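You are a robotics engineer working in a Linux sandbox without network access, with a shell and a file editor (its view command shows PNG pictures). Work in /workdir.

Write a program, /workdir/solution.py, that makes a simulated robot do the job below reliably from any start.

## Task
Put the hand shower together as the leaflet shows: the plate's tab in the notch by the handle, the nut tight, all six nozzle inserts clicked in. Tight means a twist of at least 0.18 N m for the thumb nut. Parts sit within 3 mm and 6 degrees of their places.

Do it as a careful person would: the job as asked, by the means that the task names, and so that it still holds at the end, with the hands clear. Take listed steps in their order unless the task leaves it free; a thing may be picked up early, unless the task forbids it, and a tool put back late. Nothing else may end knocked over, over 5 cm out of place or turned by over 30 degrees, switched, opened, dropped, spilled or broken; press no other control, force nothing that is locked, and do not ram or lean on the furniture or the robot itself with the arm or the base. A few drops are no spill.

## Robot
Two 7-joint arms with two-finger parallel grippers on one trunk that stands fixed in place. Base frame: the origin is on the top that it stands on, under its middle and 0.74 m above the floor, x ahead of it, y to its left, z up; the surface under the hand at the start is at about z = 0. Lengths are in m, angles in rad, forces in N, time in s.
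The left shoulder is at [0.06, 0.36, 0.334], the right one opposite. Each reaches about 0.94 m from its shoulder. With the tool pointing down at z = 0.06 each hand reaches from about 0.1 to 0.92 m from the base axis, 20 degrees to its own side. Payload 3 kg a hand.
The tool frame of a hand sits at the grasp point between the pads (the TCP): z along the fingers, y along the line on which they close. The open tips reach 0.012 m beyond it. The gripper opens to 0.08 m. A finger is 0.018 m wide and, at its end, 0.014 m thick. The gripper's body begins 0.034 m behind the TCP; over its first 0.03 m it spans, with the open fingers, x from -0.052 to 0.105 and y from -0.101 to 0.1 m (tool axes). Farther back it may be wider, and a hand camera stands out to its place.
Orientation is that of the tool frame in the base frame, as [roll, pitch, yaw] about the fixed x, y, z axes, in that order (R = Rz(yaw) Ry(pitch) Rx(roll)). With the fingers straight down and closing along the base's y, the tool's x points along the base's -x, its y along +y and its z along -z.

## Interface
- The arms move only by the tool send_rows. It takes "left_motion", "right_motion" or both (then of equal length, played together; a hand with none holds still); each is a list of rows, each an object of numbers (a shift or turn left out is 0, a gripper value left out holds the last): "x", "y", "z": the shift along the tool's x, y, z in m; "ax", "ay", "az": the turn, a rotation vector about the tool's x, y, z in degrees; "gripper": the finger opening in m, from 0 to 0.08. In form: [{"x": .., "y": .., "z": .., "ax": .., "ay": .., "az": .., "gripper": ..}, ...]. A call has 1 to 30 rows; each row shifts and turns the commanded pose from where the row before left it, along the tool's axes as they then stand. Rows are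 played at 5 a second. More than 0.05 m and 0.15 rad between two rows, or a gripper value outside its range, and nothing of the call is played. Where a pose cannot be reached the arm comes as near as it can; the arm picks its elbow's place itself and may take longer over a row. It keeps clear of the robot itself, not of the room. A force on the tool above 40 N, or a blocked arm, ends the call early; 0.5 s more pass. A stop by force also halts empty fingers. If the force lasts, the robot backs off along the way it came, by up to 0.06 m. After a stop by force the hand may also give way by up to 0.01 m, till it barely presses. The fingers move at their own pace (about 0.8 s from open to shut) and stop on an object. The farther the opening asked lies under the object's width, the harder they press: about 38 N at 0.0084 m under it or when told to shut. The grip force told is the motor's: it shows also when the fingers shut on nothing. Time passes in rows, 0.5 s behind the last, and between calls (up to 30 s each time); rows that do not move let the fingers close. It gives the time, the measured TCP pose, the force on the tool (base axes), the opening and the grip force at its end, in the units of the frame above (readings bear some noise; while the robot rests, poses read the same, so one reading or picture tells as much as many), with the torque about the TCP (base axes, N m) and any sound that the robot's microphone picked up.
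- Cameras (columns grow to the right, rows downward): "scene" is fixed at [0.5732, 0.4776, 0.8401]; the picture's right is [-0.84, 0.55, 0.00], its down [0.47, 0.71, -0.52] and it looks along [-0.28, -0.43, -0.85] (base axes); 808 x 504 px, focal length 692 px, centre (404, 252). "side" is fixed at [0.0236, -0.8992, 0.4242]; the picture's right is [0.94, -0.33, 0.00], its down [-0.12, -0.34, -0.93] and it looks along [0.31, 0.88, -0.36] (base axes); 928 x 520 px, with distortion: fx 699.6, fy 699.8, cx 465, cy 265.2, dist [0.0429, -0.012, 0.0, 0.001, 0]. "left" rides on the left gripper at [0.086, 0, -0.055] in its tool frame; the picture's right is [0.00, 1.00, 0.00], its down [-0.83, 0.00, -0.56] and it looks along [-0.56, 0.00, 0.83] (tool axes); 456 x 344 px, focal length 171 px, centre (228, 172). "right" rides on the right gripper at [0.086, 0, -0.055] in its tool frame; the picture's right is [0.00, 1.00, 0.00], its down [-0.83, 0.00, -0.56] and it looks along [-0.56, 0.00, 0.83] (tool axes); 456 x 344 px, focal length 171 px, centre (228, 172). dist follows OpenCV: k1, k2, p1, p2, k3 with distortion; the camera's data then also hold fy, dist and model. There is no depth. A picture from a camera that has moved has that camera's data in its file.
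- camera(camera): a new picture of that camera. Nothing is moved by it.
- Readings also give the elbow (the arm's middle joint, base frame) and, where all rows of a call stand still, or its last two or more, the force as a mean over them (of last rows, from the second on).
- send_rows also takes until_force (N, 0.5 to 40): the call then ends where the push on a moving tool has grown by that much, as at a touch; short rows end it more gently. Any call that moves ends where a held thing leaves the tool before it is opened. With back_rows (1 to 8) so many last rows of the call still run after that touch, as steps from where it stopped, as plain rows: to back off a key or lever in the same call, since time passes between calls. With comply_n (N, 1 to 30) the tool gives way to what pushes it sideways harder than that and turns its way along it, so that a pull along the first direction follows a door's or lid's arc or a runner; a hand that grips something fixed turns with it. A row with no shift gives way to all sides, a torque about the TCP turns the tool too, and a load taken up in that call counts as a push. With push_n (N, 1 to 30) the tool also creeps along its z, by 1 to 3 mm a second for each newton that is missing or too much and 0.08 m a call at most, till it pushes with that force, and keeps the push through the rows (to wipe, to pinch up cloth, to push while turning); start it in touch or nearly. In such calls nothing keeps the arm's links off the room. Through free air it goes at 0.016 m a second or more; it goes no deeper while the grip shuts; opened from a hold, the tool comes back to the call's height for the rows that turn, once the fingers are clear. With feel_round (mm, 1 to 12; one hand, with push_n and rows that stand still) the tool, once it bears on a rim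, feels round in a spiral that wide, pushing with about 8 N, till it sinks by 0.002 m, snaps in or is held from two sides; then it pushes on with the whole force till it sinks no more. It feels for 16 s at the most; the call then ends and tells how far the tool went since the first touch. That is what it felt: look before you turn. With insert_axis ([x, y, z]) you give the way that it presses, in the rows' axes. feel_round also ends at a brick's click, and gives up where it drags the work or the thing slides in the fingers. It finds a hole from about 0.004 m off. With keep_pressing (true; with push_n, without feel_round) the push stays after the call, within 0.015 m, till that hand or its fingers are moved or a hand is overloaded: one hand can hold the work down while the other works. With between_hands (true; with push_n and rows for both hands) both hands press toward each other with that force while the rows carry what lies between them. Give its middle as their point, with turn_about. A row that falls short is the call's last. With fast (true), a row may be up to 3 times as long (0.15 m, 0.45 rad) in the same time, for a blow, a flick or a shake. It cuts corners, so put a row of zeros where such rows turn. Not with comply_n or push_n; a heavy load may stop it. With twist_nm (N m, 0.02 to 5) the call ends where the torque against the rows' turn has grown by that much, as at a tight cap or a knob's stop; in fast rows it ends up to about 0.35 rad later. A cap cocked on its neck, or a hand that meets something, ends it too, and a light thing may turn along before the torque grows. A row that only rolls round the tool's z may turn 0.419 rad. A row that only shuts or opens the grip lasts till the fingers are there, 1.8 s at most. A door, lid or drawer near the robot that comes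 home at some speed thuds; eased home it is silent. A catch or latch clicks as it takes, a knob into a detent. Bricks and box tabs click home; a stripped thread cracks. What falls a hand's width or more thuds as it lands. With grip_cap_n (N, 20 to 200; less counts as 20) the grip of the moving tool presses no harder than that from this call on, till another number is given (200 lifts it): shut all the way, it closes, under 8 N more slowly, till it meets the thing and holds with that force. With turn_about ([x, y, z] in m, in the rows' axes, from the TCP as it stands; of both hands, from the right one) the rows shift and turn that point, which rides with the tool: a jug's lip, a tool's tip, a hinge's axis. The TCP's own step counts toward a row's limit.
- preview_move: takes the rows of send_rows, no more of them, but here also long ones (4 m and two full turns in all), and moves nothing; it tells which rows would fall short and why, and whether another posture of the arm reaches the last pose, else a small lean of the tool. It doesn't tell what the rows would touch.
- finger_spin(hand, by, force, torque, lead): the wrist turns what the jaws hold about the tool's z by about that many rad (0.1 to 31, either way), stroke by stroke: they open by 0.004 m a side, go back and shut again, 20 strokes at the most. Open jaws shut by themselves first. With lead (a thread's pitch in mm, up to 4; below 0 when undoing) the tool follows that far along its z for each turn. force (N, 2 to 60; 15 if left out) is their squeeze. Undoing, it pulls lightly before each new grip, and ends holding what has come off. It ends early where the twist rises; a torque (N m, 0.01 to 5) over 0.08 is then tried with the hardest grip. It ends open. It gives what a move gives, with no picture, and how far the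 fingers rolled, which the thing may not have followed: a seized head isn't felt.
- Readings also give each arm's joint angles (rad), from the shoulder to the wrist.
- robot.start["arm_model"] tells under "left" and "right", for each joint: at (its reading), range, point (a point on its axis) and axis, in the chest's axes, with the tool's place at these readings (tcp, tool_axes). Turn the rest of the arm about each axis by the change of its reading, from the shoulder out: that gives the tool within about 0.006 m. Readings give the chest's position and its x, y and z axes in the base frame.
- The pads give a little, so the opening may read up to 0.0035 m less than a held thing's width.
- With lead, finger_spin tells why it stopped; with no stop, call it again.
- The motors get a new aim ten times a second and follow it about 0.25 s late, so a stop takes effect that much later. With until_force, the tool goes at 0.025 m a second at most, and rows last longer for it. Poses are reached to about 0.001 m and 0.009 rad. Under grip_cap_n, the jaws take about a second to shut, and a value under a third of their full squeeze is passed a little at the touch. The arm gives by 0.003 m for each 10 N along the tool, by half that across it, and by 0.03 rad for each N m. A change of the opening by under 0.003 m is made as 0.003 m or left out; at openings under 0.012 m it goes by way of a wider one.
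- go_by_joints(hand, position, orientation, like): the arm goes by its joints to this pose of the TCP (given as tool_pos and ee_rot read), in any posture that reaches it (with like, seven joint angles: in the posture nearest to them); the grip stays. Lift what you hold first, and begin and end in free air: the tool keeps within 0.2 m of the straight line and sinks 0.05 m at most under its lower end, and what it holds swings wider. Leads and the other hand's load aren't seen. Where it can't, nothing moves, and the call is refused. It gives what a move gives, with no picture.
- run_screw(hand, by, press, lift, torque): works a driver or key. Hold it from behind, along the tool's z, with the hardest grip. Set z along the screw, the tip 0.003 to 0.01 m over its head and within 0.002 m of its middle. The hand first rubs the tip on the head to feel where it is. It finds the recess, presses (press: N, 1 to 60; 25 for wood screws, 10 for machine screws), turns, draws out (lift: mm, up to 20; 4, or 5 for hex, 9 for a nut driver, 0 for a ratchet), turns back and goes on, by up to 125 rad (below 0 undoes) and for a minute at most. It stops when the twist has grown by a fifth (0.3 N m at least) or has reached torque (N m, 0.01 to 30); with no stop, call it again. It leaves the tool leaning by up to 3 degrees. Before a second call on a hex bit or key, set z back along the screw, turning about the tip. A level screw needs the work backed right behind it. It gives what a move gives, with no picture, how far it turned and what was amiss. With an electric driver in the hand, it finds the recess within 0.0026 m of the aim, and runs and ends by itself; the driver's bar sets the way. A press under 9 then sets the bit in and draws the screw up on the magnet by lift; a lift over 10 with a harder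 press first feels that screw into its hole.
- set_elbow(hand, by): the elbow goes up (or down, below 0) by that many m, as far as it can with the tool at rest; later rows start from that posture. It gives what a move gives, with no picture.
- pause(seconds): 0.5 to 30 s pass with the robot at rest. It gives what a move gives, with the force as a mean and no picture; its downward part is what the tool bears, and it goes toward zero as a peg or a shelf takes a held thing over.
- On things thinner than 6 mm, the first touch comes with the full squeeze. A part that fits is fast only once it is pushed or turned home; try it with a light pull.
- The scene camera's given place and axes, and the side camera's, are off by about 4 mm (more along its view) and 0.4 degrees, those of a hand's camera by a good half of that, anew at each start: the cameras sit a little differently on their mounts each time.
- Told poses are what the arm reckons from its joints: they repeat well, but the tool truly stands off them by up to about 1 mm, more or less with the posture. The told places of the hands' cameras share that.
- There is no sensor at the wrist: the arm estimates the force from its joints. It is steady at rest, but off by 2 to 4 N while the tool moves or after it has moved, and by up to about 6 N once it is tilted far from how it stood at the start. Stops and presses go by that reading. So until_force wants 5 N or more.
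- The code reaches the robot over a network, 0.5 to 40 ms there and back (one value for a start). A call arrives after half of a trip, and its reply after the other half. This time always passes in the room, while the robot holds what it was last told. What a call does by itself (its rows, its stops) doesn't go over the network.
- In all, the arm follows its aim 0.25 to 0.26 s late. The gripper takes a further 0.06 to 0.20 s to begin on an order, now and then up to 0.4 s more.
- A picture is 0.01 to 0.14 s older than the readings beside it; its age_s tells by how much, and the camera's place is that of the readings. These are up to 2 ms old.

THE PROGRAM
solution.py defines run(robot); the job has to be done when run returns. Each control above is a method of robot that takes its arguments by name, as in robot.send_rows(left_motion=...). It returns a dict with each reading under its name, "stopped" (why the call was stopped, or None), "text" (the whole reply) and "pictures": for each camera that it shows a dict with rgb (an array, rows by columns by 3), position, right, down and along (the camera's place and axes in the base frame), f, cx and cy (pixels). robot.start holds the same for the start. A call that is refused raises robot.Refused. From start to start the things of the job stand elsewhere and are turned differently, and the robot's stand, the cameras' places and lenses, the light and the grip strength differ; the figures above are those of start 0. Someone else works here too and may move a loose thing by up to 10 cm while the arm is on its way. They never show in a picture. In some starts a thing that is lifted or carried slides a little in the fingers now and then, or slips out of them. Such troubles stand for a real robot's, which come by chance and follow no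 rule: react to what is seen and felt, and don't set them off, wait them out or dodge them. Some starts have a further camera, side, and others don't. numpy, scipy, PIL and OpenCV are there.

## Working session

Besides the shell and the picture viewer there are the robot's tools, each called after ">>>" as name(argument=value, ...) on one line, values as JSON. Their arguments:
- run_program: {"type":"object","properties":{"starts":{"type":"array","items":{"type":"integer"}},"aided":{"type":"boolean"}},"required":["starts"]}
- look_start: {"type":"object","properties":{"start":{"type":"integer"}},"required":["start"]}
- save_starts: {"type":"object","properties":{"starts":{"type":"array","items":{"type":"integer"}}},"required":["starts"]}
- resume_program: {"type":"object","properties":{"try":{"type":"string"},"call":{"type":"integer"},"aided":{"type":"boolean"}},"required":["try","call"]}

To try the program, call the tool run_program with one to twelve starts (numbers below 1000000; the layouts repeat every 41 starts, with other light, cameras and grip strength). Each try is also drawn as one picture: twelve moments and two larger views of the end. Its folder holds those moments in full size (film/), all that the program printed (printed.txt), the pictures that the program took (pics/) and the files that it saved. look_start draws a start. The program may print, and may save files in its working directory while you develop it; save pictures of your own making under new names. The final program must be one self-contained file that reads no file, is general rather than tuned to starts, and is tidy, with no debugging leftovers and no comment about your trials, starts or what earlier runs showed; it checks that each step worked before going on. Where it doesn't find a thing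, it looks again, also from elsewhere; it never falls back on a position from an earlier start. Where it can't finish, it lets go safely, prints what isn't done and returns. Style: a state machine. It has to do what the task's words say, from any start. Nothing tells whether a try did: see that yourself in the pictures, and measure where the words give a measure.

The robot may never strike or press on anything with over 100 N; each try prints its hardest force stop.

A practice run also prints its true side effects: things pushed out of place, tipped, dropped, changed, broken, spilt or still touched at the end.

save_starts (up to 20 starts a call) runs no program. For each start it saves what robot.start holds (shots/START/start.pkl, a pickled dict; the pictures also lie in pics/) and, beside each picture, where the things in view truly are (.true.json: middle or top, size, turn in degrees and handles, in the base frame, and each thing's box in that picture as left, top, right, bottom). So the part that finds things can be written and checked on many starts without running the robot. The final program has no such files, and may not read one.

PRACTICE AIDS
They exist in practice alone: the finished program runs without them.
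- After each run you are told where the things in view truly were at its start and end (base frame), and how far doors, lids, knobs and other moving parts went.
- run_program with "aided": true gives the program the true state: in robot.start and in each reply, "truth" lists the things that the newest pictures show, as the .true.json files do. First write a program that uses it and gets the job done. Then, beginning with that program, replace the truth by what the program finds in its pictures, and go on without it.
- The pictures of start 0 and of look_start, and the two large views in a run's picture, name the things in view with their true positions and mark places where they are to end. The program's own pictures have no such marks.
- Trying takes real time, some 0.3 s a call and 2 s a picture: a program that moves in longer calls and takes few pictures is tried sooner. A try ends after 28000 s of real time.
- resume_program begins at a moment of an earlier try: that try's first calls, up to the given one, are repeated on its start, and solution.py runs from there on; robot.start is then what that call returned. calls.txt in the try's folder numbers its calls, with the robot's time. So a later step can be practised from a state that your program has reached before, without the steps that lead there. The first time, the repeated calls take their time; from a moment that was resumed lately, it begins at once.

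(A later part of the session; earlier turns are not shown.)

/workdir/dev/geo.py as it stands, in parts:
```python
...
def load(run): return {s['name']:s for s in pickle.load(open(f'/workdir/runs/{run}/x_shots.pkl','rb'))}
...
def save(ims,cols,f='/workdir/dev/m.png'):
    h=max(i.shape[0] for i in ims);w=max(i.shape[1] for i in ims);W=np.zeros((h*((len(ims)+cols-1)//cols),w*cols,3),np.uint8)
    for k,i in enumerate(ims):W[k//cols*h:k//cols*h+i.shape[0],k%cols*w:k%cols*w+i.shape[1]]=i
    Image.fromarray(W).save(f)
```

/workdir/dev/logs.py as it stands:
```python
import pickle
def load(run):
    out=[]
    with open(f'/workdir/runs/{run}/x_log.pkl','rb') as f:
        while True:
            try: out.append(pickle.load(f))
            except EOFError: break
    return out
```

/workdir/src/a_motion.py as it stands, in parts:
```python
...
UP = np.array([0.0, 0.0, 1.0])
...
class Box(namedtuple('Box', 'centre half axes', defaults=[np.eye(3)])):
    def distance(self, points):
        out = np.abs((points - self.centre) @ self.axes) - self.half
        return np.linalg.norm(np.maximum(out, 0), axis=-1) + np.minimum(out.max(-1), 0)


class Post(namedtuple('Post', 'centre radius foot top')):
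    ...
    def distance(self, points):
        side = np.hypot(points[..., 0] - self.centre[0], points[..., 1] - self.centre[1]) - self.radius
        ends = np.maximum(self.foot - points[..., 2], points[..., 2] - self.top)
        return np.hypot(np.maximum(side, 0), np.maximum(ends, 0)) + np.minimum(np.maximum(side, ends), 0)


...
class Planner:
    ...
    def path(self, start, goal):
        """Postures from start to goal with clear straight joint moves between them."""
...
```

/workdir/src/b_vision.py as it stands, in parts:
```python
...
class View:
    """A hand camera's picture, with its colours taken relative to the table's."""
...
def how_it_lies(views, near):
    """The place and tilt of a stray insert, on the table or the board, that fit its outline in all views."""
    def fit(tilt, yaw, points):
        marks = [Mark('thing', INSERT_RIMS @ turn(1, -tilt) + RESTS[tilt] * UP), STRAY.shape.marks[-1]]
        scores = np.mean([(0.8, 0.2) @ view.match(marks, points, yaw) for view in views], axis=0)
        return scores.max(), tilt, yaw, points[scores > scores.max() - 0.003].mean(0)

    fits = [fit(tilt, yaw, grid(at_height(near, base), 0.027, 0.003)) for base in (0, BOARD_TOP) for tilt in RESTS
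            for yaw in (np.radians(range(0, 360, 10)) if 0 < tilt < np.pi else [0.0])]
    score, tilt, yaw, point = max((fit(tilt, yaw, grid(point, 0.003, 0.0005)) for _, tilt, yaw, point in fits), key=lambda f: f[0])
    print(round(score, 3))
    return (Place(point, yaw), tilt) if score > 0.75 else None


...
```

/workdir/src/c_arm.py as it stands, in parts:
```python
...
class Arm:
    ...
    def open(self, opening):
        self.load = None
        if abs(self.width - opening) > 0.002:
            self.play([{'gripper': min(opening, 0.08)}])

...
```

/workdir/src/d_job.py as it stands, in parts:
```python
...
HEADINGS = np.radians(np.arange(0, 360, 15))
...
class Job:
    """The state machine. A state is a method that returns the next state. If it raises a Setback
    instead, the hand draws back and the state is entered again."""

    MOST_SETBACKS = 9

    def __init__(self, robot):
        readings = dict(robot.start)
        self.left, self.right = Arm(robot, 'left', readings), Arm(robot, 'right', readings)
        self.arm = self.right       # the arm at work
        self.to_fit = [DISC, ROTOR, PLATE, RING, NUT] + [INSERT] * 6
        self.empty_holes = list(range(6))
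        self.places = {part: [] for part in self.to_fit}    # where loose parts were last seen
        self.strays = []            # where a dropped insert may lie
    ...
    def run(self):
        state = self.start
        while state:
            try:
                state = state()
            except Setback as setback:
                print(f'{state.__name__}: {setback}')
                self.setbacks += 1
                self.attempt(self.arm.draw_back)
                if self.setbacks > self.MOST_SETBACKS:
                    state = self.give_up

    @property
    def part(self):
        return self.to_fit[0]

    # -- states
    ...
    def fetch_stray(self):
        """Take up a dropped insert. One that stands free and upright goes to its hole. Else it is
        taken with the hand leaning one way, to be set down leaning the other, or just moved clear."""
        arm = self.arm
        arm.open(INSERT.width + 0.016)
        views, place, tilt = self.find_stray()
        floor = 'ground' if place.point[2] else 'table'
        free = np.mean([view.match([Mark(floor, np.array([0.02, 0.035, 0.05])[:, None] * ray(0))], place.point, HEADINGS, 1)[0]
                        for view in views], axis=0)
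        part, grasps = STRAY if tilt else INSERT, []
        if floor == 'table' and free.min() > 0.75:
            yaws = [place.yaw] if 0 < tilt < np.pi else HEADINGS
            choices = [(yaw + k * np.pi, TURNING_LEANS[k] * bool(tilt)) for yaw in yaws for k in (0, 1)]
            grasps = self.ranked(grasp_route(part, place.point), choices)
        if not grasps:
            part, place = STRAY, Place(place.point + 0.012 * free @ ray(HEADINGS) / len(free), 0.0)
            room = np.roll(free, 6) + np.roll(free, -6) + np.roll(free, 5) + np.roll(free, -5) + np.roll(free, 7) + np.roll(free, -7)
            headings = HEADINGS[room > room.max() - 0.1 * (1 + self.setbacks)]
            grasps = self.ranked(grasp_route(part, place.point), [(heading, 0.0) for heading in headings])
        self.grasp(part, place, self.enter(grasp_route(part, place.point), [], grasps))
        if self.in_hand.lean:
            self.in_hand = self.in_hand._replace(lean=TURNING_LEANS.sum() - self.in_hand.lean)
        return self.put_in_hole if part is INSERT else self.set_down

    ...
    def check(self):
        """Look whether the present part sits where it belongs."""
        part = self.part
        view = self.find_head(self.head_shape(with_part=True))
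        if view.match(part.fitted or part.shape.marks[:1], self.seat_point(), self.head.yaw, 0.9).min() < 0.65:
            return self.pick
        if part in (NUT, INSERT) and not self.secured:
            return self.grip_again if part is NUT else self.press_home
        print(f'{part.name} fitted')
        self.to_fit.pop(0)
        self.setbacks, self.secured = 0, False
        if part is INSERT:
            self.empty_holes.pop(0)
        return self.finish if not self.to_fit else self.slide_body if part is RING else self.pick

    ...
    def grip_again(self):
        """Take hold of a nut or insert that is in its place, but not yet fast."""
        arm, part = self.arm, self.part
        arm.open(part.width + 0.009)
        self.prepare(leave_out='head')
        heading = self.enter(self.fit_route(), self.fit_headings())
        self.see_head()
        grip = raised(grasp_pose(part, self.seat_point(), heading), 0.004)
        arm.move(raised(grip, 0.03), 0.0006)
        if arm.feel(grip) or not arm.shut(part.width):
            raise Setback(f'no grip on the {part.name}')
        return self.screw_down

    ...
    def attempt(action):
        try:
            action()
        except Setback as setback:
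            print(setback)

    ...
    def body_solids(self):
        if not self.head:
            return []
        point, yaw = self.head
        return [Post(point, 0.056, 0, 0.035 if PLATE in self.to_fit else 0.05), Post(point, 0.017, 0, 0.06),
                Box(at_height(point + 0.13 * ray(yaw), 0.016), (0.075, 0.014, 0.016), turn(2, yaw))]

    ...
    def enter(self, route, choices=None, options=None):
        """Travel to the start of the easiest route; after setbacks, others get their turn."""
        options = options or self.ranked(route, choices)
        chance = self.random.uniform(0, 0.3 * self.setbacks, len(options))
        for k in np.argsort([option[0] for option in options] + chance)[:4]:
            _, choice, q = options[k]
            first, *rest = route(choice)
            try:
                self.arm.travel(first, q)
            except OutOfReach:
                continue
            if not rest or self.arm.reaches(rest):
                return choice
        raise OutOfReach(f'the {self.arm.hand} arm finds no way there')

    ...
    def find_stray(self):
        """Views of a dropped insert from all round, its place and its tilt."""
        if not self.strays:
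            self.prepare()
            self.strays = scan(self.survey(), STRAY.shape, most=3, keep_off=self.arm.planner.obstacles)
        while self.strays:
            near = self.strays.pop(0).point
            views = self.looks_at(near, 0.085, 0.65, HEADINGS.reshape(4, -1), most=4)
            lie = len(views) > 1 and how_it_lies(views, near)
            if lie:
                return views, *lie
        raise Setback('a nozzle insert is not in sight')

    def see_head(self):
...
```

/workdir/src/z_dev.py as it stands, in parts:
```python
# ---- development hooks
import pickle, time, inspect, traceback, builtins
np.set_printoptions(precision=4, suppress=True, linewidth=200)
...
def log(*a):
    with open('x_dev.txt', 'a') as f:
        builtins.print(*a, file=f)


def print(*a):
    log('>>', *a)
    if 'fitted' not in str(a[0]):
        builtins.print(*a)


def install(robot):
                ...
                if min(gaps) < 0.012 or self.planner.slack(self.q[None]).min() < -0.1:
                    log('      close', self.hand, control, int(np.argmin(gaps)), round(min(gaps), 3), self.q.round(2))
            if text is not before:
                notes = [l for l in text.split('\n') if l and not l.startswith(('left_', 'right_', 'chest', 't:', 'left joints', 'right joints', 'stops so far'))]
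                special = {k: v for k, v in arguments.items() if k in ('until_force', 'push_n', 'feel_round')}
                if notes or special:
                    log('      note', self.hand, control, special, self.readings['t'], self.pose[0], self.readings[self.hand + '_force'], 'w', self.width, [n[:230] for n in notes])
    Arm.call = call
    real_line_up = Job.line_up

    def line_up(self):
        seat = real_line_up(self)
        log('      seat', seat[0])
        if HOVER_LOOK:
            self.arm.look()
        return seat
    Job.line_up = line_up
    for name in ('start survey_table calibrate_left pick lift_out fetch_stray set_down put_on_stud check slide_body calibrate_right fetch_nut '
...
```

```bash
cd /workdir; cat > dev/g2.py <<'E'
import sys; sys.path.insert(0,'/workdir/dev')
from vis import *
L=logs.load('028_start9')
ims=[]
for n in (51,52,55,56,100,101):
    e=L[n]; print(n,e['t'],e['stack'][:3],e['pose'][0].round(3)*1e3,[(np.round(t['centre'],3).tolist(),round(t['tilt'])) for t in e['truth'] if t['name']=='nozzle insert'][:6])
    ims.append(e['pic']['rgb'])
from PIL import Image
Image.fromarray(np.vstack([np.hstack(ims[:3]),np.hstack(ims[3:])])).save('dev/m.png')
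E
python dev/g2.py; cat dev/geo.py | head -30
```

```text
51 803.7 ['looks_at', 'find_stray', 'fetch_stray'] [ 273. -103.   85.] [([0.308, 0.078, 0.041], 0), ([0.267, -0.638, 0.009], 60), ([0.349, -0.485, 0.015], 0), ([0.401, -0.375, 0.015], 0), ([0.401, -0.43, 0.015], 0), ([0.401, -0.485, 0.015], 0)]
52 809.4 ['looks_at', 'find_stray', 'fetch_stray'] [ 263. -101.   85.] [([0.308, 0.078, 0.041], 0), ([0.267, -0.638, 0.009], 60), ([0.349, -0.485, 0.015], 0), ([0.401, -0.375, 0.015], 0), ([0.401, -0.43, 0.015], 0), ([0.401, -0.485, 0.015], 0)]
55 821.5 ['looks_at', 'find_stray', 'fetch_stray'] [262. -42.  85.] [([0.308, 0.078, 0.041], 0), ([0.267, -0.638, 0.009], 60), ([0.349, -0.485, 0.015], 0), ([0.401, -0.375, 0.015], 0), ([0.401, -0.43, 0.015], 0), ([0.401, -0.485, 0.015], 0)]
56 826.2 ['looks_at', 'find_stray', 'fetch_stray'] [256. -38.  85.] [([0.308, 0.078, 0.041], 0), ([0.267, -0.638, 0.009], 60), ([0.349, -0.485, 0.015], 0), ([0.401, -0.375, 0.015], 0), ([0.401, -0.43, 0.015], 0), ([0.401, -0.485, 0.015], 0)]
100 1076.6 ['looks_at', 'find_stray', 'fetch_stray'] [ 267. -521.   85.] [([0.31, 0.08, 0.041], 0), ([0.332, 0.111, 0.041], 0), ([0.317, 0.146, 0.041], 0), ([0.268, -0.459, 0.009], 178), ([0.401, -0.43, 0.015], 0), ([0.401, -0.485, 0.015], 0)]
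101 1078.0 ['looks_at', 'find_stray', 'fetch_stray'] [ 264. -522.   85.] [([0.31, 0.08, 0.041], 0), ([0.332, 0.111, 0.041], 0), ([0.317, 0.146, 0.041], 0), ([0.268, -0.429, 0.009], 180), ([0.401, -0.43, 0.015], 0), ([0.401, -0.485, 0.015], 0)]
import numpy as np,pickle,cv2
from scipy.spatial.transform import Rotation as Rot
from scipy.ndimage import map_coordinates,gaussian_filter
from scipy.optimize import least_squares
from PIL import Image
np.set_printoptions(precision=3,suppress=True,linewidth=200)
def load(run): return {s['name']:s for s in pickle.load(open(f'/workdir/runs/{run}/x_shots.pkl','rb'))}
def cam(s,cal=np.zeros(6)):
    p=s['pic'];R=np.array([p['right'],p['down'],p['along']]).T
    R=Rot.from_matrix(R).as_matrix()
    return p['position']+R@cal[:3]*1e-3,R@Rot.from_rotvec(np.radians(cal[3:6])).as_matrix(),p['f']*(1+(cal[6] if len(cal)>6 else 0)),np.array([p['cx'],p['cy']])-0.5
def proj(c,X):
    Y=(X-c[0])@c[1];return Y[...,:2]/Y[...,2:]*c[2]+c[3]
def back(c,uv,z):
    d=c[1]@np.append((np.array(uv)-c[3])/c[2],1);return c[0]+d*(z-c[0][2])/d[2]
def circ(x,y,z,r,a): return np.stack([x+r*np.cos(a),y+r*np.sin(a),z+0*a],-1)
def ortho(s,cal,xy,z,half,res):
    g=np.arange(-half,half,res);X,Y=np.meshgrid(xy[0]+g,xy[1]-g)
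    uv=proj(cam(s,cal),np.stack([X,Y,z+0*X],-1)).astype(np.float32)
    return cv2.remap(s['pic']['rgb'],uv[...,0],uv[...,1],cv2.INTER_CUBIC)
def edges(s,c,X,N,sign,w=2.5,ch=None):
    img=s['pic']['rgb'].astype(float)@(np.ones(3)/3 if ch is None else np.array(ch,float))
    u=proj(c,X);T=np.cross([0,0,1],N);t=proj(c,X+1e-4*T)-u;n=np.stack([t[:,1],-t[:,0]],1);n/=np.linalg.norm(n,axis=1)[:,None]
    n*=np.sign(np.sum(n*(proj(c,X+1e-4*N)-u),1))[:,None]
    k=np.arange(-w,w+.01,.1);P=u[:,None]+k[None,:,None]*n[:,None]
    f=lambda P:map_coordinates(img,[P[...,1],P[...,0]],order=3,mode='nearest')
    g=(f(P+.5*n[:,None])-f(P-.5*n[:,None]))*sign
    i=g.argmax(1);return u+k[i][:,None]*n,n,g.max(1)
def zoom(s,cal,centre,circles,half=60,sc=7):
    c=cam(s,cal);u=proj(c,np.array(centre)).round().astype(int)
```

View /workdir/dev/m.png

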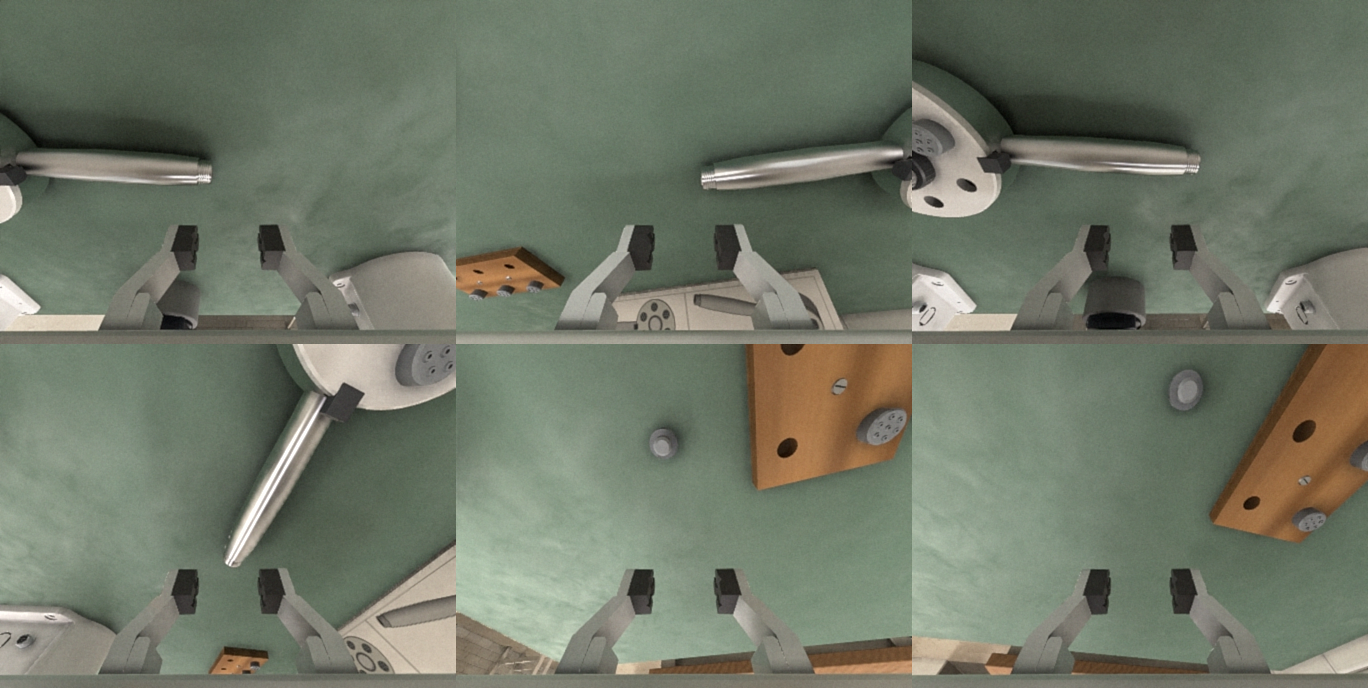

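```bash
cd /workdir; python - <<'E'
import re
p='src/b_vision.py'; s=open(p).read()
s=s.replace("    print(round(score, 3))\n","")
open(p,'w').write(s)
p='src/d_job.py'; s=open(p).read()
s=s.replace('''    MOST_SETBACKS = 9
''','''    MOST_SETBACKS = 15      # for one part
''')
s=s.replace('''            except Setback as setback:
                print(f'{state.__name__}: {setback}')
                self.setbacks += 1
                self.attempt(self.arm.draw_back)
                if self.setbacks > self.MOST_SETBACKS:
                    state = self.give_up

''','''            except Setback as setback:
                self.set_back(f'{state.__name__}: {setback}')
                self.attempt(self.arm.draw_back)
            if state and self.setbacks > self.MOST_SETBACKS:
                state = self.give_up

    def set_back(self, reason):
        print(reason)
        self.setbacks += 1

''')
s=s.replace('''        views, place, tilt = self.find_stray()
''','''        views, place, tilt = self.find_stray()
        self.set_back(f'a loose insert lies tilted by {np.degrees(tilt):.0f} degrees')
''')
s=s.replace('''            room = np.roll(free, 6) + np.roll(free, -6) + np.roll(free, 5) + np.roll(free, -5) + np.roll(free, 7) + np.roll(free, -7)
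            headings = HEADINGS[room > room.max() - 0.1 * (1 + self.setbacks)]
''','''            finger_room = sum(np.roll(free, side * steps) for side in (-1, 1) for steps in (5, 6, 7))
            headings = HEADINGS[finger_room > finger_room.max() - 0.05 * self.setbacks]
''')
s=s.replace('''self.head.yaw, 0.9).min() < 0.65:
            return self.pick
''','''self.head.yaw, 0.9).min() < 0.65:
            self.set_back(f'the {part.name} is not in its place')
            return self.pick
''')
s=s.replace('''            self.setbacks += 1
            return self.slide_body if self.setbacks <= self.MOST_SETBACKS else self.give_up
''','''            self.set_back('the handle is out of reach')
            return self.slide_body
''')
s=s.replace("self.random.uniform(0, 0.3 * self.setbacks, len(options))","self.random.uniform(0, 0.3 * min(self.setbacks, 5), len(options))")
s=s.replace('''            if lie:
                return views, *lie
''','''            if lie and all(solid.distance(lie[0].point + 0.01 * UP) > 0.004 for solid in self.body_solids()):
                self.strays = []
                return views, *lie
''')
s=s.replace('"""Take hold of a nut or insert that is in its place, but not yet fast."""','"""Take hold of a nut that is on the stud, but not yet tight."""')
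open(p,'w').write(s)
p='src/z_dev.py'; s=open(p).read()
s=s.replace('''    real_line_up = Job.line_up
''','''    real_match = View.match

    def match(self, marks, points, yaws=0.0, unseen=0.4):
        r = real_match(self, marks, points, yaws, unseen)
        if unseen == 0.9 and sys._getframe(1).f_code.co_name == 'check':
            log('      CHECK', JOB.part.name, r.round(2))
        return r
    View.match = match
    real_line_up = Job.line_up
''').replace("import pickle, time,","import sys, pickle, time,")
open(p,'w').write(s)
E
dev/mk.sh dev; cat dev/fake.py | head -70; nproc
```

```text
# kinematic stand-in for the robot, to exercise planning and the state machine offline
import sys,time,io,contextlib,traceback;sys.path.insert(0,'/workdir/dev')
from sum2 import truth
import pickle,numpy as np
def build():
    G={}
    exec(compile(''.join(open(f'/workdir/src/{f}.py').read() for f in ('a_motion','b_vision','b_stub','c_arm','d_job')),'sol','exec'),G);return G
class Fake:
    class Refused(Exception):pass
    def __init__(s,G,n):
        s.G=G;d=pickle.load(open(f'/workdir/shots/{n}/start.pkl','rb'));s.start=d
        s.T=[dict(t) for t in truth(n)]
        if not any(t['name']=='flow disc' for t in s.T): s.T.append(dict(name='flow disc',centre=[.13,-.05,.005],yaw=0,tilt=0,foot_top_z=[0,.009]))
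        ins=[t for t in s.T if t['name']=='nozzle insert']
        if len(ins)<6:
            s.T=[t for t in s.T if t not in ins];x=min(t['centre'][0] for t in ins) if ins else .349;y=max(t['centre'][1] for t in ins) if ins else -.3
            s.T+=[dict(name='nozzle insert',centre=[x+.052*i,y-.055*j,.015],yaw=0,tilt=0,foot_top_z=[.006,.023]) for i in(0,1) for j in(0,1,2)]
        s.P={h:G['Planner'](h,d['arm_model'][h]) for h in('left','right')}
        s.q={h:np.array(d[h+'_joint angles'])*G['JOINT_SIGNS'][h] for h in s.P};s.w={h:.08 for h in s.P};s.held={h:None for h in s.P};s.t=0;s.shut=dict(left=0,right=0);s.hist=[];s.calls=0;s.pics=0
    def reply(s,text='',stopped=None):
        r=dict(t=round(s.t,1),text=text,stopped=stopped);s.calls+=1
        for h in s.P:
            p,R=s.P[h].tool_pose(s.q[h]);r[h+'_tool_pos']=p;r[h+'_ee_rot']=s.G['Rotation'].from_matrix(R).as_euler('xyz');r[h+'_width']=s.w[h];r[h+'_joint angles']=s.q[h]*s.G['JOINT_SIGNS'][h];r[h+'_force']=[0,0,0];r[h+'_finger_force']=30*s.shut[h]
        return r
    def setq(s,h,q):
        p0,R0=s.P[h].tool_pose(s.q[h]);s.q[h]=q;s.hist.append((h,q));p,R=s.P[h].tool_pose(q);t=s.held[h]
        if t and not(t['name']=='thumb nut' and t.get('on')):
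            group=[t]
            if t['name']=='spray ring' and t.get('on'): group=[u for u in s.T if u.get('on') or u['name']=='shower body']
            for u in group:
                c0=np.array(u['centre']);c=p+R@R0.T@(c0-p0) if len(group)==1 else c0+(p-p0)*[1,1,0];u['centre']=c;u['foot_top_z']=[z+c[2]-c0[2] for z in u['foot_top_z']]
                if len(group)==1:D=R@R0.T;u['yaw']+=np.degrees(np.arctan2(D[1,0],D[0,0]))
    def send_rows(s,left_motion=None,right_motion=None,until_force=None,push_n=None,twist_nm=None,**k):
        G=s.G;h='left' if left_motion else 'right';p,R=s.P[h].tool_pose(s.q[h]);s.t+=1
        for r in left_motion or right_motion:
            s.t+=.2;p=p+R@[r.get(a,0) for a in'xyz'];R=R@G['Rotation'].from_rotvec([r.get(a,0) for a in('ax','ay','az')],degrees=True).as_matrix()
            q,m=G['follow'](s.P[h].shoulder,s.q[h][None],p[None],R[None]);s.setq(h,np.clip(q[0],*s.P[h].limits.T))
            if 'gripper' in r:
                s.t+=1;s.shut[h]=r['gripper']==0
                if r['gripper']>0:
                    s.w[h]=r['gripper']
                    if s.held[h] and s.held[h]['centre'][2]>.012 and s.held[h]['foot_top_z'][0]>.008:s.held[h]['on']=True
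                    s.held[h]=None
                else:
                    c=[t for t in s.T if np.hypot(*(np.array(t['centre'])-p)[:2])<.012 and abs(t['centre'][2]-p[2])<.02 and not(t.get('on') and t['name'] not in('spray ring','thumb nut'))];c.sort(key=lambda t:-t['centre'][2])
                    if c:s.held[h]=c[0];s.w[h]={p.name:p.width for p in(G[k] for k in('DISC','ROTOR','PLATE','RING','NUT','INSERT'))}[c[0]['name']]
                    else:s.w[h]=.026 if h=='right' else 0
        return s.reply('heard: snap' if push_n else '','twist' if twist_nm==.3 else None)
    def go_by_joints(s,hand,position,orientation,like):
        G=s.G;q,m=G['follow'](s.P[hand].shoulder,(np.array(like)*G['JOINT_SIGNS'][hand])[None],np.array([position]),G['Rotation'].from_euler('xyz',orientation).as_matrix()[None])
        s.t+=1+np.abs(q[0]-s.q[hand]).max()/.75;s.setq(hand,q[0]);return s.reply()
    def preview_move(s,**k):return dict(text='every row is in reach')
    def finger_spin(s,hand,**k):
        s.held[hand]['on']=True;s.held[hand]=None;s.t+=170;s.w[hand]=.042;r=s.reply('',"the twist rose");r['fingers rolled']=30;return r
    def camera(s,camera):
        s.G['TRUTH'][:]=[dict(t) for t in s.T];s.pics+=1;return dict(pictures={camera:None},truth=s.G['TRUTH'])
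if __name__=='__main__':
    G=build()
    for n in map(int,sys.argv[1:]):
        r=Fake(G,n);out=io.StringIO();t=time.time()
        with contextlib.redirect_stdout(out):
            try:G['run'](r)
            except Exception:traceback.print_exc(file=out)
        L=[l for l in out.getvalue().split('\n') if l and 'fitted' not in l and 'snap' not in l]
        print(n,f'cpu {time.time()-t:.0f} sim {r.t:.0f} calls {r.calls} pics {r.pics}',L,flush=True)
2
```

>>> run_program(starts=[11,12,14,15,16,17,18,19,20,21,23,24], aided=true)

```text
start 11: the program ran to its end; ended at 551 s after 454 calls; force stops 0; side effects: none; picture: runs/029_start11/film.png
truly, at the start (base frame, m): shower body middle [0.229, -0.283, 0.028], turned -96.0 degrees; flow disc middle [0.225, -0.039, 0.005], turned -117.0 degrees; rotor middle [0.251, 0.038, 0.006], turned -61.0 degrees; face plate middle [0.38, -0.005, 0.01], turned -85.0 degrees; spray ring middle [0.172, 0.121, 0.004], turned -52.0 degrees; nozzle insert middle [0.349, -0.375, 0.015], turned -90.0 degrees; nozzle insert middle [0.349, -0.43, 0.015], turned -90.0 degrees; nozzle insert middle [0.349, -0.485, 0.015], turned -90.0 degrees; nozzle insert middle [0.401, -0.375, 0.015], turned -90.0 degrees; nozzle insert middle [0.401, -0.43, 0.015], turned -90.0 degrees; nozzle insert middle [0.401, -0.485, 0.015], turned -90.0 degrees; thumb nut middle [0.173, -0.507, 0.006], turned -105.0 degrees; leaflet middle [0.594, -0.215, 0.133], turned -83.0 degrees
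truly, at the end (base frame, m): shower body middle [0.287, 0.048, 0.028], turned -105.0 degrees; flow disc middle [0.307, 0.118, 0.017], turned -143.0 degrees; rotor middle [0.307, 0.118, 0.027], turned -131.0 degrees; face plate middle [0.306, 0.115, 0.04], turned -106.0 degrees; spray ring middle [0.307, 0.118, 0.044], turned -175.0 degrees; nozzle insert middle [0.27, 0.129, 0.041], turned -106.0 degrees; nozzle insert middle [0.334, 0.145, 0.041], turned 133.0 degrees; nozzle insert middle [0.316, 0.081, 0.041], turned 118.0 degrees; nozzle insert middle [0.279, 0.092, 0.041], turned -106.0 degrees; nozzle insert middle [0.298, 0.155, 0.041], turned 48.0 degrees; nozzle insert middle [0.343, 0.108, 0.041], turned 59.0 degrees; thumb nut middle [0.307, 0.118, 0.055], turned 170.0 degrees
The hand shower is put together.

start 12: the program ran to its end; ended at 525 s after 441 calls; force stops 0; side effects: none; picture: runs/029_start12/film.png
truly, at the start (base frame, m): shower body middle [0.216, -0.274, 0.028], turned -89.0 degrees; flow disc middle [0.164, -0.09, 0.005], turned -59.0 degrees; rotor middle [0.325, 0.055, 0.006], turned -91.0 degrees; face plate middle [0.372, -0.092, 0.01], turned -43.0 degrees; spray ring middle [0.294, 0.129, 0.004], turned -117.0 degrees; nozzle insert middle [0.349, -0.425, 0.015], turned -90.0 degrees; nozzle insert middle [0.349, -0.48, 0.015], turned -90.0 degrees; nozzle insert middle [0.349, -0.535, 0.015], turned -90.0 degrees; nozzle insert middle [0.401, -0.425, 0.015], turned -90.0 degrees; nozzle insert middle [0.401, -0.48, 0.015], turned -90.0 degrees; nozzle insert middle [0.401, -0.535, 0.015], turned -90.0 degrees; thumb nut middle [0.155, -0.455, 0.006], turned -53.0 degrees; leaflet middle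 [0.597, -0.292, 0.133], turned -94.0 degrees
truly, at the end (base frame, m): shower body middle [0.296, 0.044, 0.028], turned -98.0 degrees; flow disc middle [0.306, 0.117, 0.017], turned -127.0 degrees; rotor middle [0.306, 0.117, 0.027], turned -160.0 degrees; face plate middle [0.305, 0.113, 0.04], turned -97.0 degrees; spray ring middle [0.305, 0.117, 0.044], turned 170.0 degrees; nozzle insert middle [0.328, 0.147, 0.041], turned 143.0 degrees; nozzle insert middle [0.32, 0.082, 0.041], turned 128.0 degrees; nozzle insert middle [0.268, 0.121, 0.041], turned 83.0 degrees; nozzle insert middle [0.291, 0.152, 0.041], turned 54.0 degrees; nozzle insert middle [0.343, 0.112, 0.041], turned 52.0 degrees; nozzle insert middle [0.283, 0.086, 0.041], turned -51.0 degrees; thumb nut middle [0.306, 0.116, 0.055], turned -73.0 degrees
The hand shower is put together.

start 14: the program ran to its end; ended at 665 s after 545 calls; force stops 0; side effects: none; picture: runs/029_start14/film.png
truly, at the start (base frame, m): shower body middle [0.227, -0.278, 0.028], turned -106.0 degrees; flow disc middle [0.216, -0.075, 0.005], turned -101.0 degrees; rotor middle [0.082, -0.056, 0.006], turned -125.0 degrees; face plate middle [0.355, -0.005, 0.01], turned -62.0 degrees; spray ring middle [0.255, 0.155, 0.004], turned -62.0 degrees; nozzle insert middle [0.349, -0.425, 0.015], turned -90.0 degrees; nozzle insert middle [0.349, -0.48, 0.015], turned -90.0 degrees; nozzle insert middle [0.349, -0.535, 0.015], turned -90.0 degrees; nozzle insert middle [0.401, -0.425, 0.015], turned -90.0 degrees; nozzle insert middle [0.401, -0.48, 0.015], turned -90.0 degrees; nozzle insert middle [0.401, -0.535, 0.015], turned -90.0 degrees; thumb nut middle [0.11, -0.466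, 0.006], turned -128.0 degrees; leaflet middle [0.565, -0.12, 0.133], turned -94.0 degrees
truly, at the end (base frame, m): shower body middle [0.287, 0.045, 0.028], turned -102.0 degrees; flow disc middle [0.303, 0.116, 0.017], turned -113.0 degrees; rotor middle [0.303, 0.117, 0.027], turned -104.0 degrees; face plate middle [0.302, 0.113, 0.04], turned -102.0 degrees; spray ring middle [0.303, 0.117, 0.044], turned 145.0 degrees; nozzle insert middle [0.292, 0.153, 0.041], turned -163.0 degrees; nozzle insert middle [0.34, 0.109, 0.041], turned 44.0 degrees; nozzle insert middle [0.277, 0.089, 0.041], turned 11.0 degrees; nozzle insert middle [0.266, 0.125, 0.041], turned -70.0 degrees; nozzle insert middle [0.329, 0.145, 0.041], turned -73.0 degrees; nozzle insert middle [0.314, 0.081, 0.041], turned 3.0 degrees; thumb nut middle [0.303, 0.117, 0.055], turned -172.0 degrees
lift_out: the left arm finds no way there
The hand shower is put together.

start 15: the program ran to its end; ended at 606 s after 494 calls; force stops 1, the hardest at 40 N; side effects: none; picture: runs/029_start15/film.png
truly, at the start (base frame, m): shower body middle [0.206, -0.241, 0.028], turned -93.0 degrees; flow disc middle [0.275, 0.056, 0.005], turned -94.0 degrees; rotor middle [0.139, 0.028, 0.006], turned -100.0 degrees; face plate middle [0.384, 0.02, 0.01], turned -84.0 degrees; spray ring middle [0.228, 0.231, 0.004], turned -127.0 degrees; nozzle insert middle [0.349, -0.325, 0.015], turned -90.0 degrees; nozzle insert middle [0.349, -0.38, 0.015], turned -90.0 degrees; nozzle insert middle [0.349, -0.435, 0.015], turned -90.0 degrees; nozzle insert middle [0.401, -0.325, 0.015], turned -90.0 degrees; nozzle insert middle [0.401, -0.38, 0.015], turned -90.0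 degrees; nozzle insert middle [0.401, -0.435, 0.015], turned -90.0 degrees; thumb nut middle [0.198, -0.454, 0.006], turned -83.0 degrees; leaflet middle [0.599, -0.055, 0.133], turned -92.0 degrees
truly, at the end (base frame, m): shower body middle [0.291, 0.051, 0.028], turned -108.0 degrees; flow disc middle [0.313, 0.12, 0.017], turned -139.0 degrees; rotor middle [0.313, 0.12, 0.027], turned -142.0 degrees; face plate middle [0.312, 0.117, 0.04], turned -109.0 degrees; spray ring middle [0.313, 0.121, 0.044], turned 2.0 degrees; nozzle insert middle [0.342, 0.146, 0.041], turned 117.0 degrees; nozzle insert middle [0.277, 0.133, 0.041], turned -108.0 degrees; nozzle insert middle [0.284, 0.095, 0.041], turned 132.0 degrees; nozzle insert middle [0.306, 0.158, 0.041], turned -43.0 degrees; nozzle insert middle [0.349, 0.108, 0.041], turned -6.0 degrees; nozzle insert middle [0.32, 0.083, 0.041], turned -34.0 degrees; thumb nut middle [0.313, 0.12, 0.055], turned -123.0 degrees
The hand shower is put together.

start 16: the program ran to its end; ended at 597 s after 461 calls; force stops 0; side effects: none; picture: runs/029_start16/film.png
truly, at the start (base frame, m): shower body middle [0.257, -0.286, 0.028], turned -93.0 degrees; flow disc middle [0.099, -0.154, 0.005], turned -112.0 degrees; rotor middle [0.158, -0.01, 0.006], turned -91.0 degrees; face plate middle [0.347, -0.029, 0.01], turned -66.0 degrees; spray ring middle [0.163, 0.112, 0.004], turned -80.0 degrees; nozzle insert middle [0.349, -0.425, 0.015], turned -90.0 degrees; nozzle insert middle [0.349, -0.48, 0.015], turned -90.0 degrees; nozzle insert middle [0.349, -0.535, 0.015], turned -90.0 degrees; nozzle insert middle [0.401, -0.425, 0.015], turned -90.0 degrees; nozzle insert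 middle [0.401, -0.48, 0.015], turned -90.0 degrees; nozzle insert middle [0.401, -0.535, 0.015], turned -90.0 degrees; thumb nut middle [0.22, -0.524, 0.006], turned -105.0 degrees; leaflet middle [0.558, -0.26, 0.133], turned -91.0 degrees
truly, at the end (base frame, m): shower body middle [0.301, 0.046, 0.028], turned -95.0 degrees; rotor middle [0.307, 0.119, 0.027], turned -110.0 degrees; face plate middle [0.307, 0.115, 0.04], turned -94.0 degrees; spray ring middle [0.308, 0.119, 0.044], turned 112.0 degrees; nozzle insert middle [0.291, 0.153, 0.041], turned 147.0 degrees; nozzle insert middle [0.345, 0.116, 0.041], turned 54.0 degrees; nozzle insert middle [0.286, 0.088, 0.041], turned -50.0 degrees; nozzle insert middle [0.27, 0.122, 0.041], turned 72.0 degrees; nozzle insert middle [0.329, 0.15, 0.041], turned -79.0 degrees; nozzle insert middle [0.324, 0.085, 0.041], turned 10.0 degrees; thumb nut middle [0.307, 0.119, 0.055], turned -173.0 degrees
The hand shower is put together.

start 17: the program ran to its end; ended at 549 s after 455 calls; force stops 1, the hardest at 40 N; side effects: none; picture: runs/029_start17/film.png
truly, at the start (base frame, m): shower body middle [0.252, -0.285, 0.028], turned -85.0 degrees; flow disc middle [0.236, -0.053, 0.005], turned -116.0 degrees; rotor middle [0.169, -0.038, 0.006], turned -81.0 degrees; face plate middle [0.367, -0.008, 0.01], turned -72.0 degrees; spray ring middle [0.168, 0.08, 0.004], turned -91.0 degrees; nozzle insert middle [0.349, -0.425, 0.015], turned -90.0 degrees; nozzle insert middle [0.349, -0.48, 0.015], turned -90.0 degrees; nozzle insert middle [0.349, -0.535, 0.015], turned -90.0 degrees; nozzle insert middle [0.401, -0.425, 0.015], turned -90.0 degrees; nozzle insert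 middle [0.401, -0.48, 0.015], turned -90.0 degrees; nozzle insert middle [0.401, -0.535, 0.015], turned -90.0 degrees; thumb nut middle [0.165, -0.564, 0.006], turned -126.0 degrees; leaflet middle [0.579, -0.187, 0.133], turned -88.0 degrees
truly, at the end (base frame, m): shower body middle [0.289, 0.05, 0.028], turned -101.0 degrees; flow disc middle [0.303, 0.121, 0.017], turned -177.0 degrees; rotor middle [0.302, 0.121, 0.027], turned -129.0 degrees; face plate middle [0.302, 0.118, 0.04], turned -100.0 degrees; spray ring middle [0.302, 0.121, 0.044], turned 178.0 degrees; nozzle insert middle [0.327, 0.15, 0.041], turned 141.0 degrees; nozzle insert middle [0.265, 0.128, 0.041], turned -66.0 degrees; nozzle insert middle [0.278, 0.092, 0.041], turned 5.0 degrees; nozzle insert middle [0.289, 0.157, 0.041], turned 66.0 degrees; nozzle insert middle [0.34, 0.115, 0.041], turned 67.0 degrees; nozzle insert middle [0.315, 0.085, 0.041], turned 5.0 degrees; thumb nut middle [0.302, 0.121, 0.055], turned 177.0 degrees
The hand shower is put together.

start 18: the program ran to its end; ended at 84 s after 65 calls; force stops 0; side effects: none; picture: runs/029_start18/film.png
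truly, at the start (base frame, m): shower body middle [0.238, -0.305, 0.028], turned -93.0 degrees; flow disc middle [0.115, -0.171, 0.005], turned -112.0 degrees; rotor middle [0.21, -0.072, 0.006], turned -108.0 degrees; face plate middle [0.365, -0.056, 0.01], turned -66.0 degrees; spray ring middle [0.18, 0.063, 0.004], turned -91.0 degrees; nozzle insert middle [0.349, -0.425, 0.015], turned -90.0 degrees; nozzle insert middle [0.349, -0.48, 0.015], turned -90.0 degrees; nozzle insert middle [0.349, -0.535, 0.015], turned -90.0 degrees; nozzle insert middle [0.401, -0.425, 0.015], turned -90.0 degrees; nozzle insert middle [0.401, -0.48, 0.015], turned -90.0 degrees; nozzle insert middle [0.401, -0.535, 0.015], turned -90.0 degrees; thumb nut middle [0.119, -0.526, 0.006], turned -60.0 degrees; leaflet middle [0.593, -0.065, 0.133], turned -84.0 degrees
truly, at the end (base frame, m): shower body middle [0.238, -0.307, 0.028], turned -97.0 degrees; flow disc middle [0.198, -0.188, 0.025], turned -144.0 degrees; rotor middle [0.21, -0.072, 0.006], turned -108.0 degrees; face plate middle [0.365, -0.056, 0.01], turned -66.0 degrees; spray ring middle [0.18, 0.063, 0.004], turned -91.0 degrees; nozzle insert middle [0.349, -0.425, 0.015], turned -90.0 degrees; nozzle insert middle [0.349, -0.48, 0.015], turned -90.0 degrees; nozzle insert middle [0.349, -0.535, 0.015], turned -90.0 degrees; nozzle insert middle [0.401, -0.425, 0.015], turned -90.0 degrees; nozzle insert middle [0.401, -0.48, 0.015], turned -90.0 degrees; nozzle insert middle [0.401, -0.535, 0.015], turned -90.0 degrees; thumb nut middle [0.119, -0.526, 0.006], turned -60.0 degrees
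put_on_stud: the flow disc left the fingers
the flow disc is not in its place
lift_out: the flow disc has moved
set_down: the left arm finds no way there
set_down: the left arm finds no way there
set_down: the left arm finds no way there
set_down: the left arm finds no way there
set_down: the left arm finds no way there
set_down: the left arm finds no way there
set_down: the left arm finds no way there
set_down: the left arm finds no way there
set_down: the left arm finds no way there
set_down: the left arm finds no way there
set_down: the left arm finds no way there
set_down: the left arm finds no way there
set_down: the left arm finds no way there
the left arm finds no way there
Not done: flow disc, rotor, face plate, spray ring, thumb nut, nozzle insert, nozzle insert, nozzle insert, nozzle insert, nozzle insert, nozzle insert

start 19: the program ran to its end; ended at 606 s after 487 calls; force stops 0; side effects: none; picture: runs/029_start19/film.png
truly, at the start (base frame, m): shower body middle [0.21, -0.292, 0.028], turned -102.0 degrees; flow disc middle [0.191, -0.048, 0.005], turned -58.0 degrees; rotor middle [0.118, 0.016, 0.006], turned -119.0 degrees; face plate middle [0.332, -0.015, 0.01], turned -92.0 degrees; spray ring middle [0.238, 0.157, 0.004], turned -62.0 degrees; nozzle insert middle [0.349, -0.425, 0.015], turned -90.0 degrees; nozzle insert middle [0.349, -0.48, 0.015], turned -90.0 degrees; nozzle insert middle [0.349, -0.535, 0.015], turned -90.0 degrees; nozzle insert middle [0.401, -0.425, 0.015], turned -90.0 degrees; nozzle insert middle [0.401, -0.48, 0.015], turned -90.0 degrees; nozzle insert middle [0.401, -0.535, 0.015], turned -90.0 degrees; thumb nut middle [0.218, -0.518, 0.006], turned -88.0 degrees; leaflet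 middle [0.562, -0.292, 0.133], turned -97.0 degrees
truly, at the end (base frame, m): shower body middle [0.288, 0.043, 0.028], turned -103.0 degrees; flow disc middle [0.305, 0.114, 0.017], turned -105.0 degrees; rotor middle [0.305, 0.114, 0.027], turned 150.0 degrees; face plate middle [0.304, 0.11, 0.04], turned -103.0 degrees; spray ring middle [0.306, 0.114, 0.044], turned 174.0 degrees; nozzle insert middle [0.331, 0.142, 0.041], turned 137.0 degrees; nozzle insert middle [0.316, 0.078, 0.041], turned 122.0 degrees; nozzle insert middle [0.268, 0.123, 0.041], turned 62.0 degrees; nozzle insert middle [0.294, 0.15, 0.041], turned 2.0 degrees; nozzle insert middle [0.342, 0.105, 0.041], turned 61.0 degrees; nozzle insert middle [0.279, 0.086, 0.041], turned -57.0 degrees; thumb nut middle [0.305, 0.114, 0.055], turned 98.0 degrees; leaflet middle [0.562, -0.292, 0.133], turned -97.0 degrees
The hand shower is put together.

start 20: the program ran to its end; ended at 582 s after 480 calls; force stops 0; side effects: none; picture: runs/029_start20/film.png
truly, at the start (base frame, m): shower body middle [0.22, -0.237, 0.028], turned -70.0 degrees; flow disc middle [0.102, -0.009, 0.005], turned -71.0 degrees; rotor middle [0.181, 0.058, 0.006], turned -62.0 degrees; face plate middle [0.346, 0.035, 0.01], turned -76.0 degrees; spray ring middle [0.393, 0.197, 0.004], turned -69.0 degrees; nozzle insert middle [0.349, -0.325, 0.015], turned -90.0 degrees; nozzle insert middle [0.349, -0.38, 0.015], turned -90.0 degrees; nozzle insert middle [0.349, -0.435, 0.015], turned -90.0 degrees; nozzle insert middle [0.401, -0.325, 0.015], turned -90.0 degrees; nozzle insert middle [0.401, -0.38, 0.015], turned -90.0 degrees; nozzle insert middle [0.401, -0.435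, 0.015], turned -90.0 degrees; thumb nut middle [0.252, -0.49, 0.006], turned -58.0 degrees; leaflet middle [0.573, -0.111, 0.133], turned -100.0 degrees
truly, at the end (base frame, m): shower body middle [0.284, 0.054, 0.028], turned -108.0 degrees; flow disc middle [0.307, 0.123, 0.017], turned 40.0 degrees; rotor middle [0.307, 0.123, 0.027], turned -90.0 degrees; face plate middle [0.307, 0.12, 0.04], turned -108.0 degrees; spray ring middle [0.308, 0.123, 0.044], turned -84.0 degrees; nozzle insert middle [0.336, 0.149, 0.041], turned 99.0 degrees; nozzle insert middle [0.272, 0.135, 0.041], turned 177.0 degrees; nozzle insert middle [0.279, 0.098, 0.041], turned 132.0 degrees; nozzle insert middle [0.3, 0.161, 0.041], turned -46.0 degrees; nozzle insert middle [0.344, 0.111, 0.041], turned -5.0 degrees; nozzle insert middle [0.315, 0.086, 0.041], turned -49.0 degrees; thumb nut middle [0.307, 0.123, 0.055], turned 24.0 degrees
The hand shower is put together.

start 21: the program ran to its end; ended at 592 s after 490 calls; force stops 0; side effects: none; picture: runs/029_start21/film.png
truly, at the start (base frame, m): shower body middle [0.228, -0.238, 0.028], turned -84.0 degrees; rotor middle [0.182, 0.131, 0.006], turned -124.0 degrees; face plate middle [0.35, 0.065, 0.01], turned -65.0 degrees; spray ring middle [0.276, 0.228, 0.004], turned -127.0 degrees; nozzle insert middle [0.349, -0.325, 0.015], turned -90.0 degrees; nozzle insert middle [0.349, -0.38, 0.015], turned -90.0 degrees; nozzle insert middle [0.349, -0.435, 0.015], turned -90.0 degrees; nozzle insert middle [0.401, -0.325, 0.015], turned -90.0 degrees; nozzle insert middle [0.401, -0.38, 0.015], turned -90.0 degrees; nozzle insert middle [0.401, -0.435, 0.015], turned -90.0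 degrees; thumb nut middle [0.171, -0.459, 0.006], turned -79.0 degrees; leaflet middle [0.555, -0.091, 0.133], turned -87.0 degrees
truly, at the end (base frame, m): shower body middle [0.283, 0.05, 0.028], turned -108.0 degrees; face plate middle [0.306, 0.116, 0.04], turned -109.0 degrees; spray ring middle [0.306, 0.12, 0.044], turned 123.0 degrees; nozzle insert middle [0.271, 0.132, 0.041], turned -122.0 degrees; nozzle insert middle [0.335, 0.144, 0.041], turned 131.0 degrees; nozzle insert middle [0.314, 0.082, 0.041], turned 114.0 degrees; nozzle insert middle [0.278, 0.095, 0.041], turned -126.0 degrees; nozzle insert middle [0.3, 0.157, 0.041], turned 89.0 degrees; nozzle insert middle [0.343, 0.107, 0.041], turned 10.0 degrees; thumb nut middle [0.306, 0.119, 0.055], turned -119.0 degrees
The hand shower is put together.

start 23: the program ran to its end; ended at 580 s after 453 calls; force stops 1, the hardest at 40 N; side effects: none; picture: runs/029_start23/film.png
truly, at the start (base frame, m): shower body middle [0.258, -0.279, 0.028], turned -102.0 degrees; flow disc middle [0.405, -0.136, 0.005], turned -112.0 degrees; rotor middle [0.226, 0.035, 0.006], turned -96.0 degrees; face plate middle [0.396, 0.045, 0.01], turned -83.0 degrees; spray ring middle [0.181, 0.103, 0.004], turned -54.0 degrees; nozzle insert middle [0.399, -0.375, 0.015], turned -90.0 degrees; nozzle insert middle [0.399, -0.43, 0.015], turned -90.0 degrees; nozzle insert middle [0.399, -0.485, 0.015], turned -90.0 degrees; nozzle insert middle [0.451, -0.375, 0.015], turned -90.0 degrees; nozzle insert middle [0.451, -0.43, 0.015], turned -90.0 degrees; nozzle insert middle [0.451, -0.485, 0.015], turned -90.0 degrees; thumb nut middle [0.281, -0.516, 0.006], turned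 -111.0 degrees; leaflet middle [0.613, -0.199, 0.133], turned -94.0 degrees
truly, at the end (base frame, m): shower body middle [0.298, 0.044, 0.028], turned -93.0 degrees; flow disc middle [0.302, 0.117, 0.017], turned -132.0 degrees; rotor middle [0.302, 0.117, 0.027], turned -117.0 degrees; face plate middle [0.302, 0.114, 0.04], turned -93.0 degrees; spray ring middle [0.303, 0.117, 0.044], turned 125.0 degrees; nozzle insert middle [0.264, 0.12, 0.041], turned 30.0 degrees; nozzle insert middle [0.323, 0.149, 0.041], turned 26.0 degrees; nozzle insert middle [0.319, 0.084, 0.041], turned -6.0 degrees; nozzle insert middle [0.281, 0.086, 0.041], turned -63.0 degrees; nozzle insert middle [0.285, 0.152, 0.041], turned -32.0 degrees; nozzle insert middle [0.34, 0.115, 0.041], turned 55.0 degrees; thumb nut middle [0.302, 0.117, 0.055], turned 167.0 degrees
The hand shower is put together.

start 24: the program ran to its end; ended at 623 s after 513 calls; force stops 2, the hardest at 40 N; side effects: none; picture: runs/029_start24/film.png
truly, at the start (base frame, m): shower body middle [0.197, -0.231, 0.028], turned -97.0 degrees; flow disc middle [0.19, -0.021, 0.005], turned -111.0 degrees; rotor middle [0.097, 0.011, 0.006], turned -67.0 degrees; face plate middle [0.348, 0.005, 0.01], turned -83.0 degrees; spray ring middle [0.171, 0.17, 0.004], turned -102.0 degrees; nozzle insert middle [0.349, -0.375, 0.015], turned -90.0 degrees; nozzle insert middle [0.349, -0.43, 0.015], turned -90.0 degrees; nozzle insert middle [0.349, -0.485, 0.015], turned -90.0 degrees; nozzle insert middle [0.401, -0.375, 0.015], turned -90.0 degrees; nozzle insert middle [0.401, -0.43, 0.015], turned -90.0 degrees; nozzle insert middle [0.401, -0.485, 0.015], turned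 -90.0 degrees; thumb nut middle [0.135, -0.475, 0.006], turned -88.0 degrees; leaflet middle [0.58, -0.04, 0.133], turned -79.0 degrees
truly, at the end (base frame, m): shower body middle [0.289, 0.049, 0.028], turned -108.0 degrees; flow disc middle [0.312, 0.118, 0.017], turned -123.0 degrees; rotor middle [0.312, 0.118, 0.027], turned -48.0 degrees; face plate middle [0.311, 0.116, 0.04], turned -107.0 degrees; spray ring middle [0.312, 0.119, 0.044], turned 90.0 degrees; nozzle insert middle [0.303, 0.156, 0.041], turned -168.0 degrees; nozzle insert middle [0.348, 0.108, 0.041], turned -106.0 degrees; nozzle insert middle [0.284, 0.093, 0.041], turned -87.0 degrees; nozzle insert middle [0.275, 0.13, 0.041], turned -1.0 degrees; nozzle insert middle [0.34, 0.145, 0.041], turned 54.0 degrees; nozzle insert middle [0.32, 0.082, 0.041], turned -15.0 degrees; thumb nut middle [0.312, 0.119, 0.055], turned -175.0 degrees
The hand shower is put together.
```

```bash
cd /workdir; for r in 15 17 23 24; do echo "-- $r"; grep -B3 -A3 -E "above|over 40|force on the tool (rose|went|exceed|is)|backed" runs/029_start$r/x_dev.txt | cut -c1-400 | head -16; done; grep -h "stopped" runs/029_*/x_dev.txt | sed -E 's/.*stopped/stopped/; s/row [0-9]+//' | cut -c1-150 | sort | uniq -c
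```

```text
-- 15
-- 17
-- 23
-- 24
      1 stopped (left hand): the held thing left the tool; the commanded pose is now the measured one']
     53 stopped in  (left hand): the force on the tool changed by as much as was asked; the commanded pose now lies on the row's line, as far along as the too
     76 stopped in  (left hand): the torque grew by the amount asked; the commanded pose is now the measured one']
      2 stopped in  (right hand): it sank and bears again, or is held from two sides; the commanded pose is now the measured one']
     96 stopped in  (right hand): the force on the tool changed by as much as was asked; the commanded pose now lies on the row's line, as far along as the to
      5 stopped in  (right hand): the force on the tool passed its limit at 40 N (the readings are from after the stop); the commanded pose is now the measure
```

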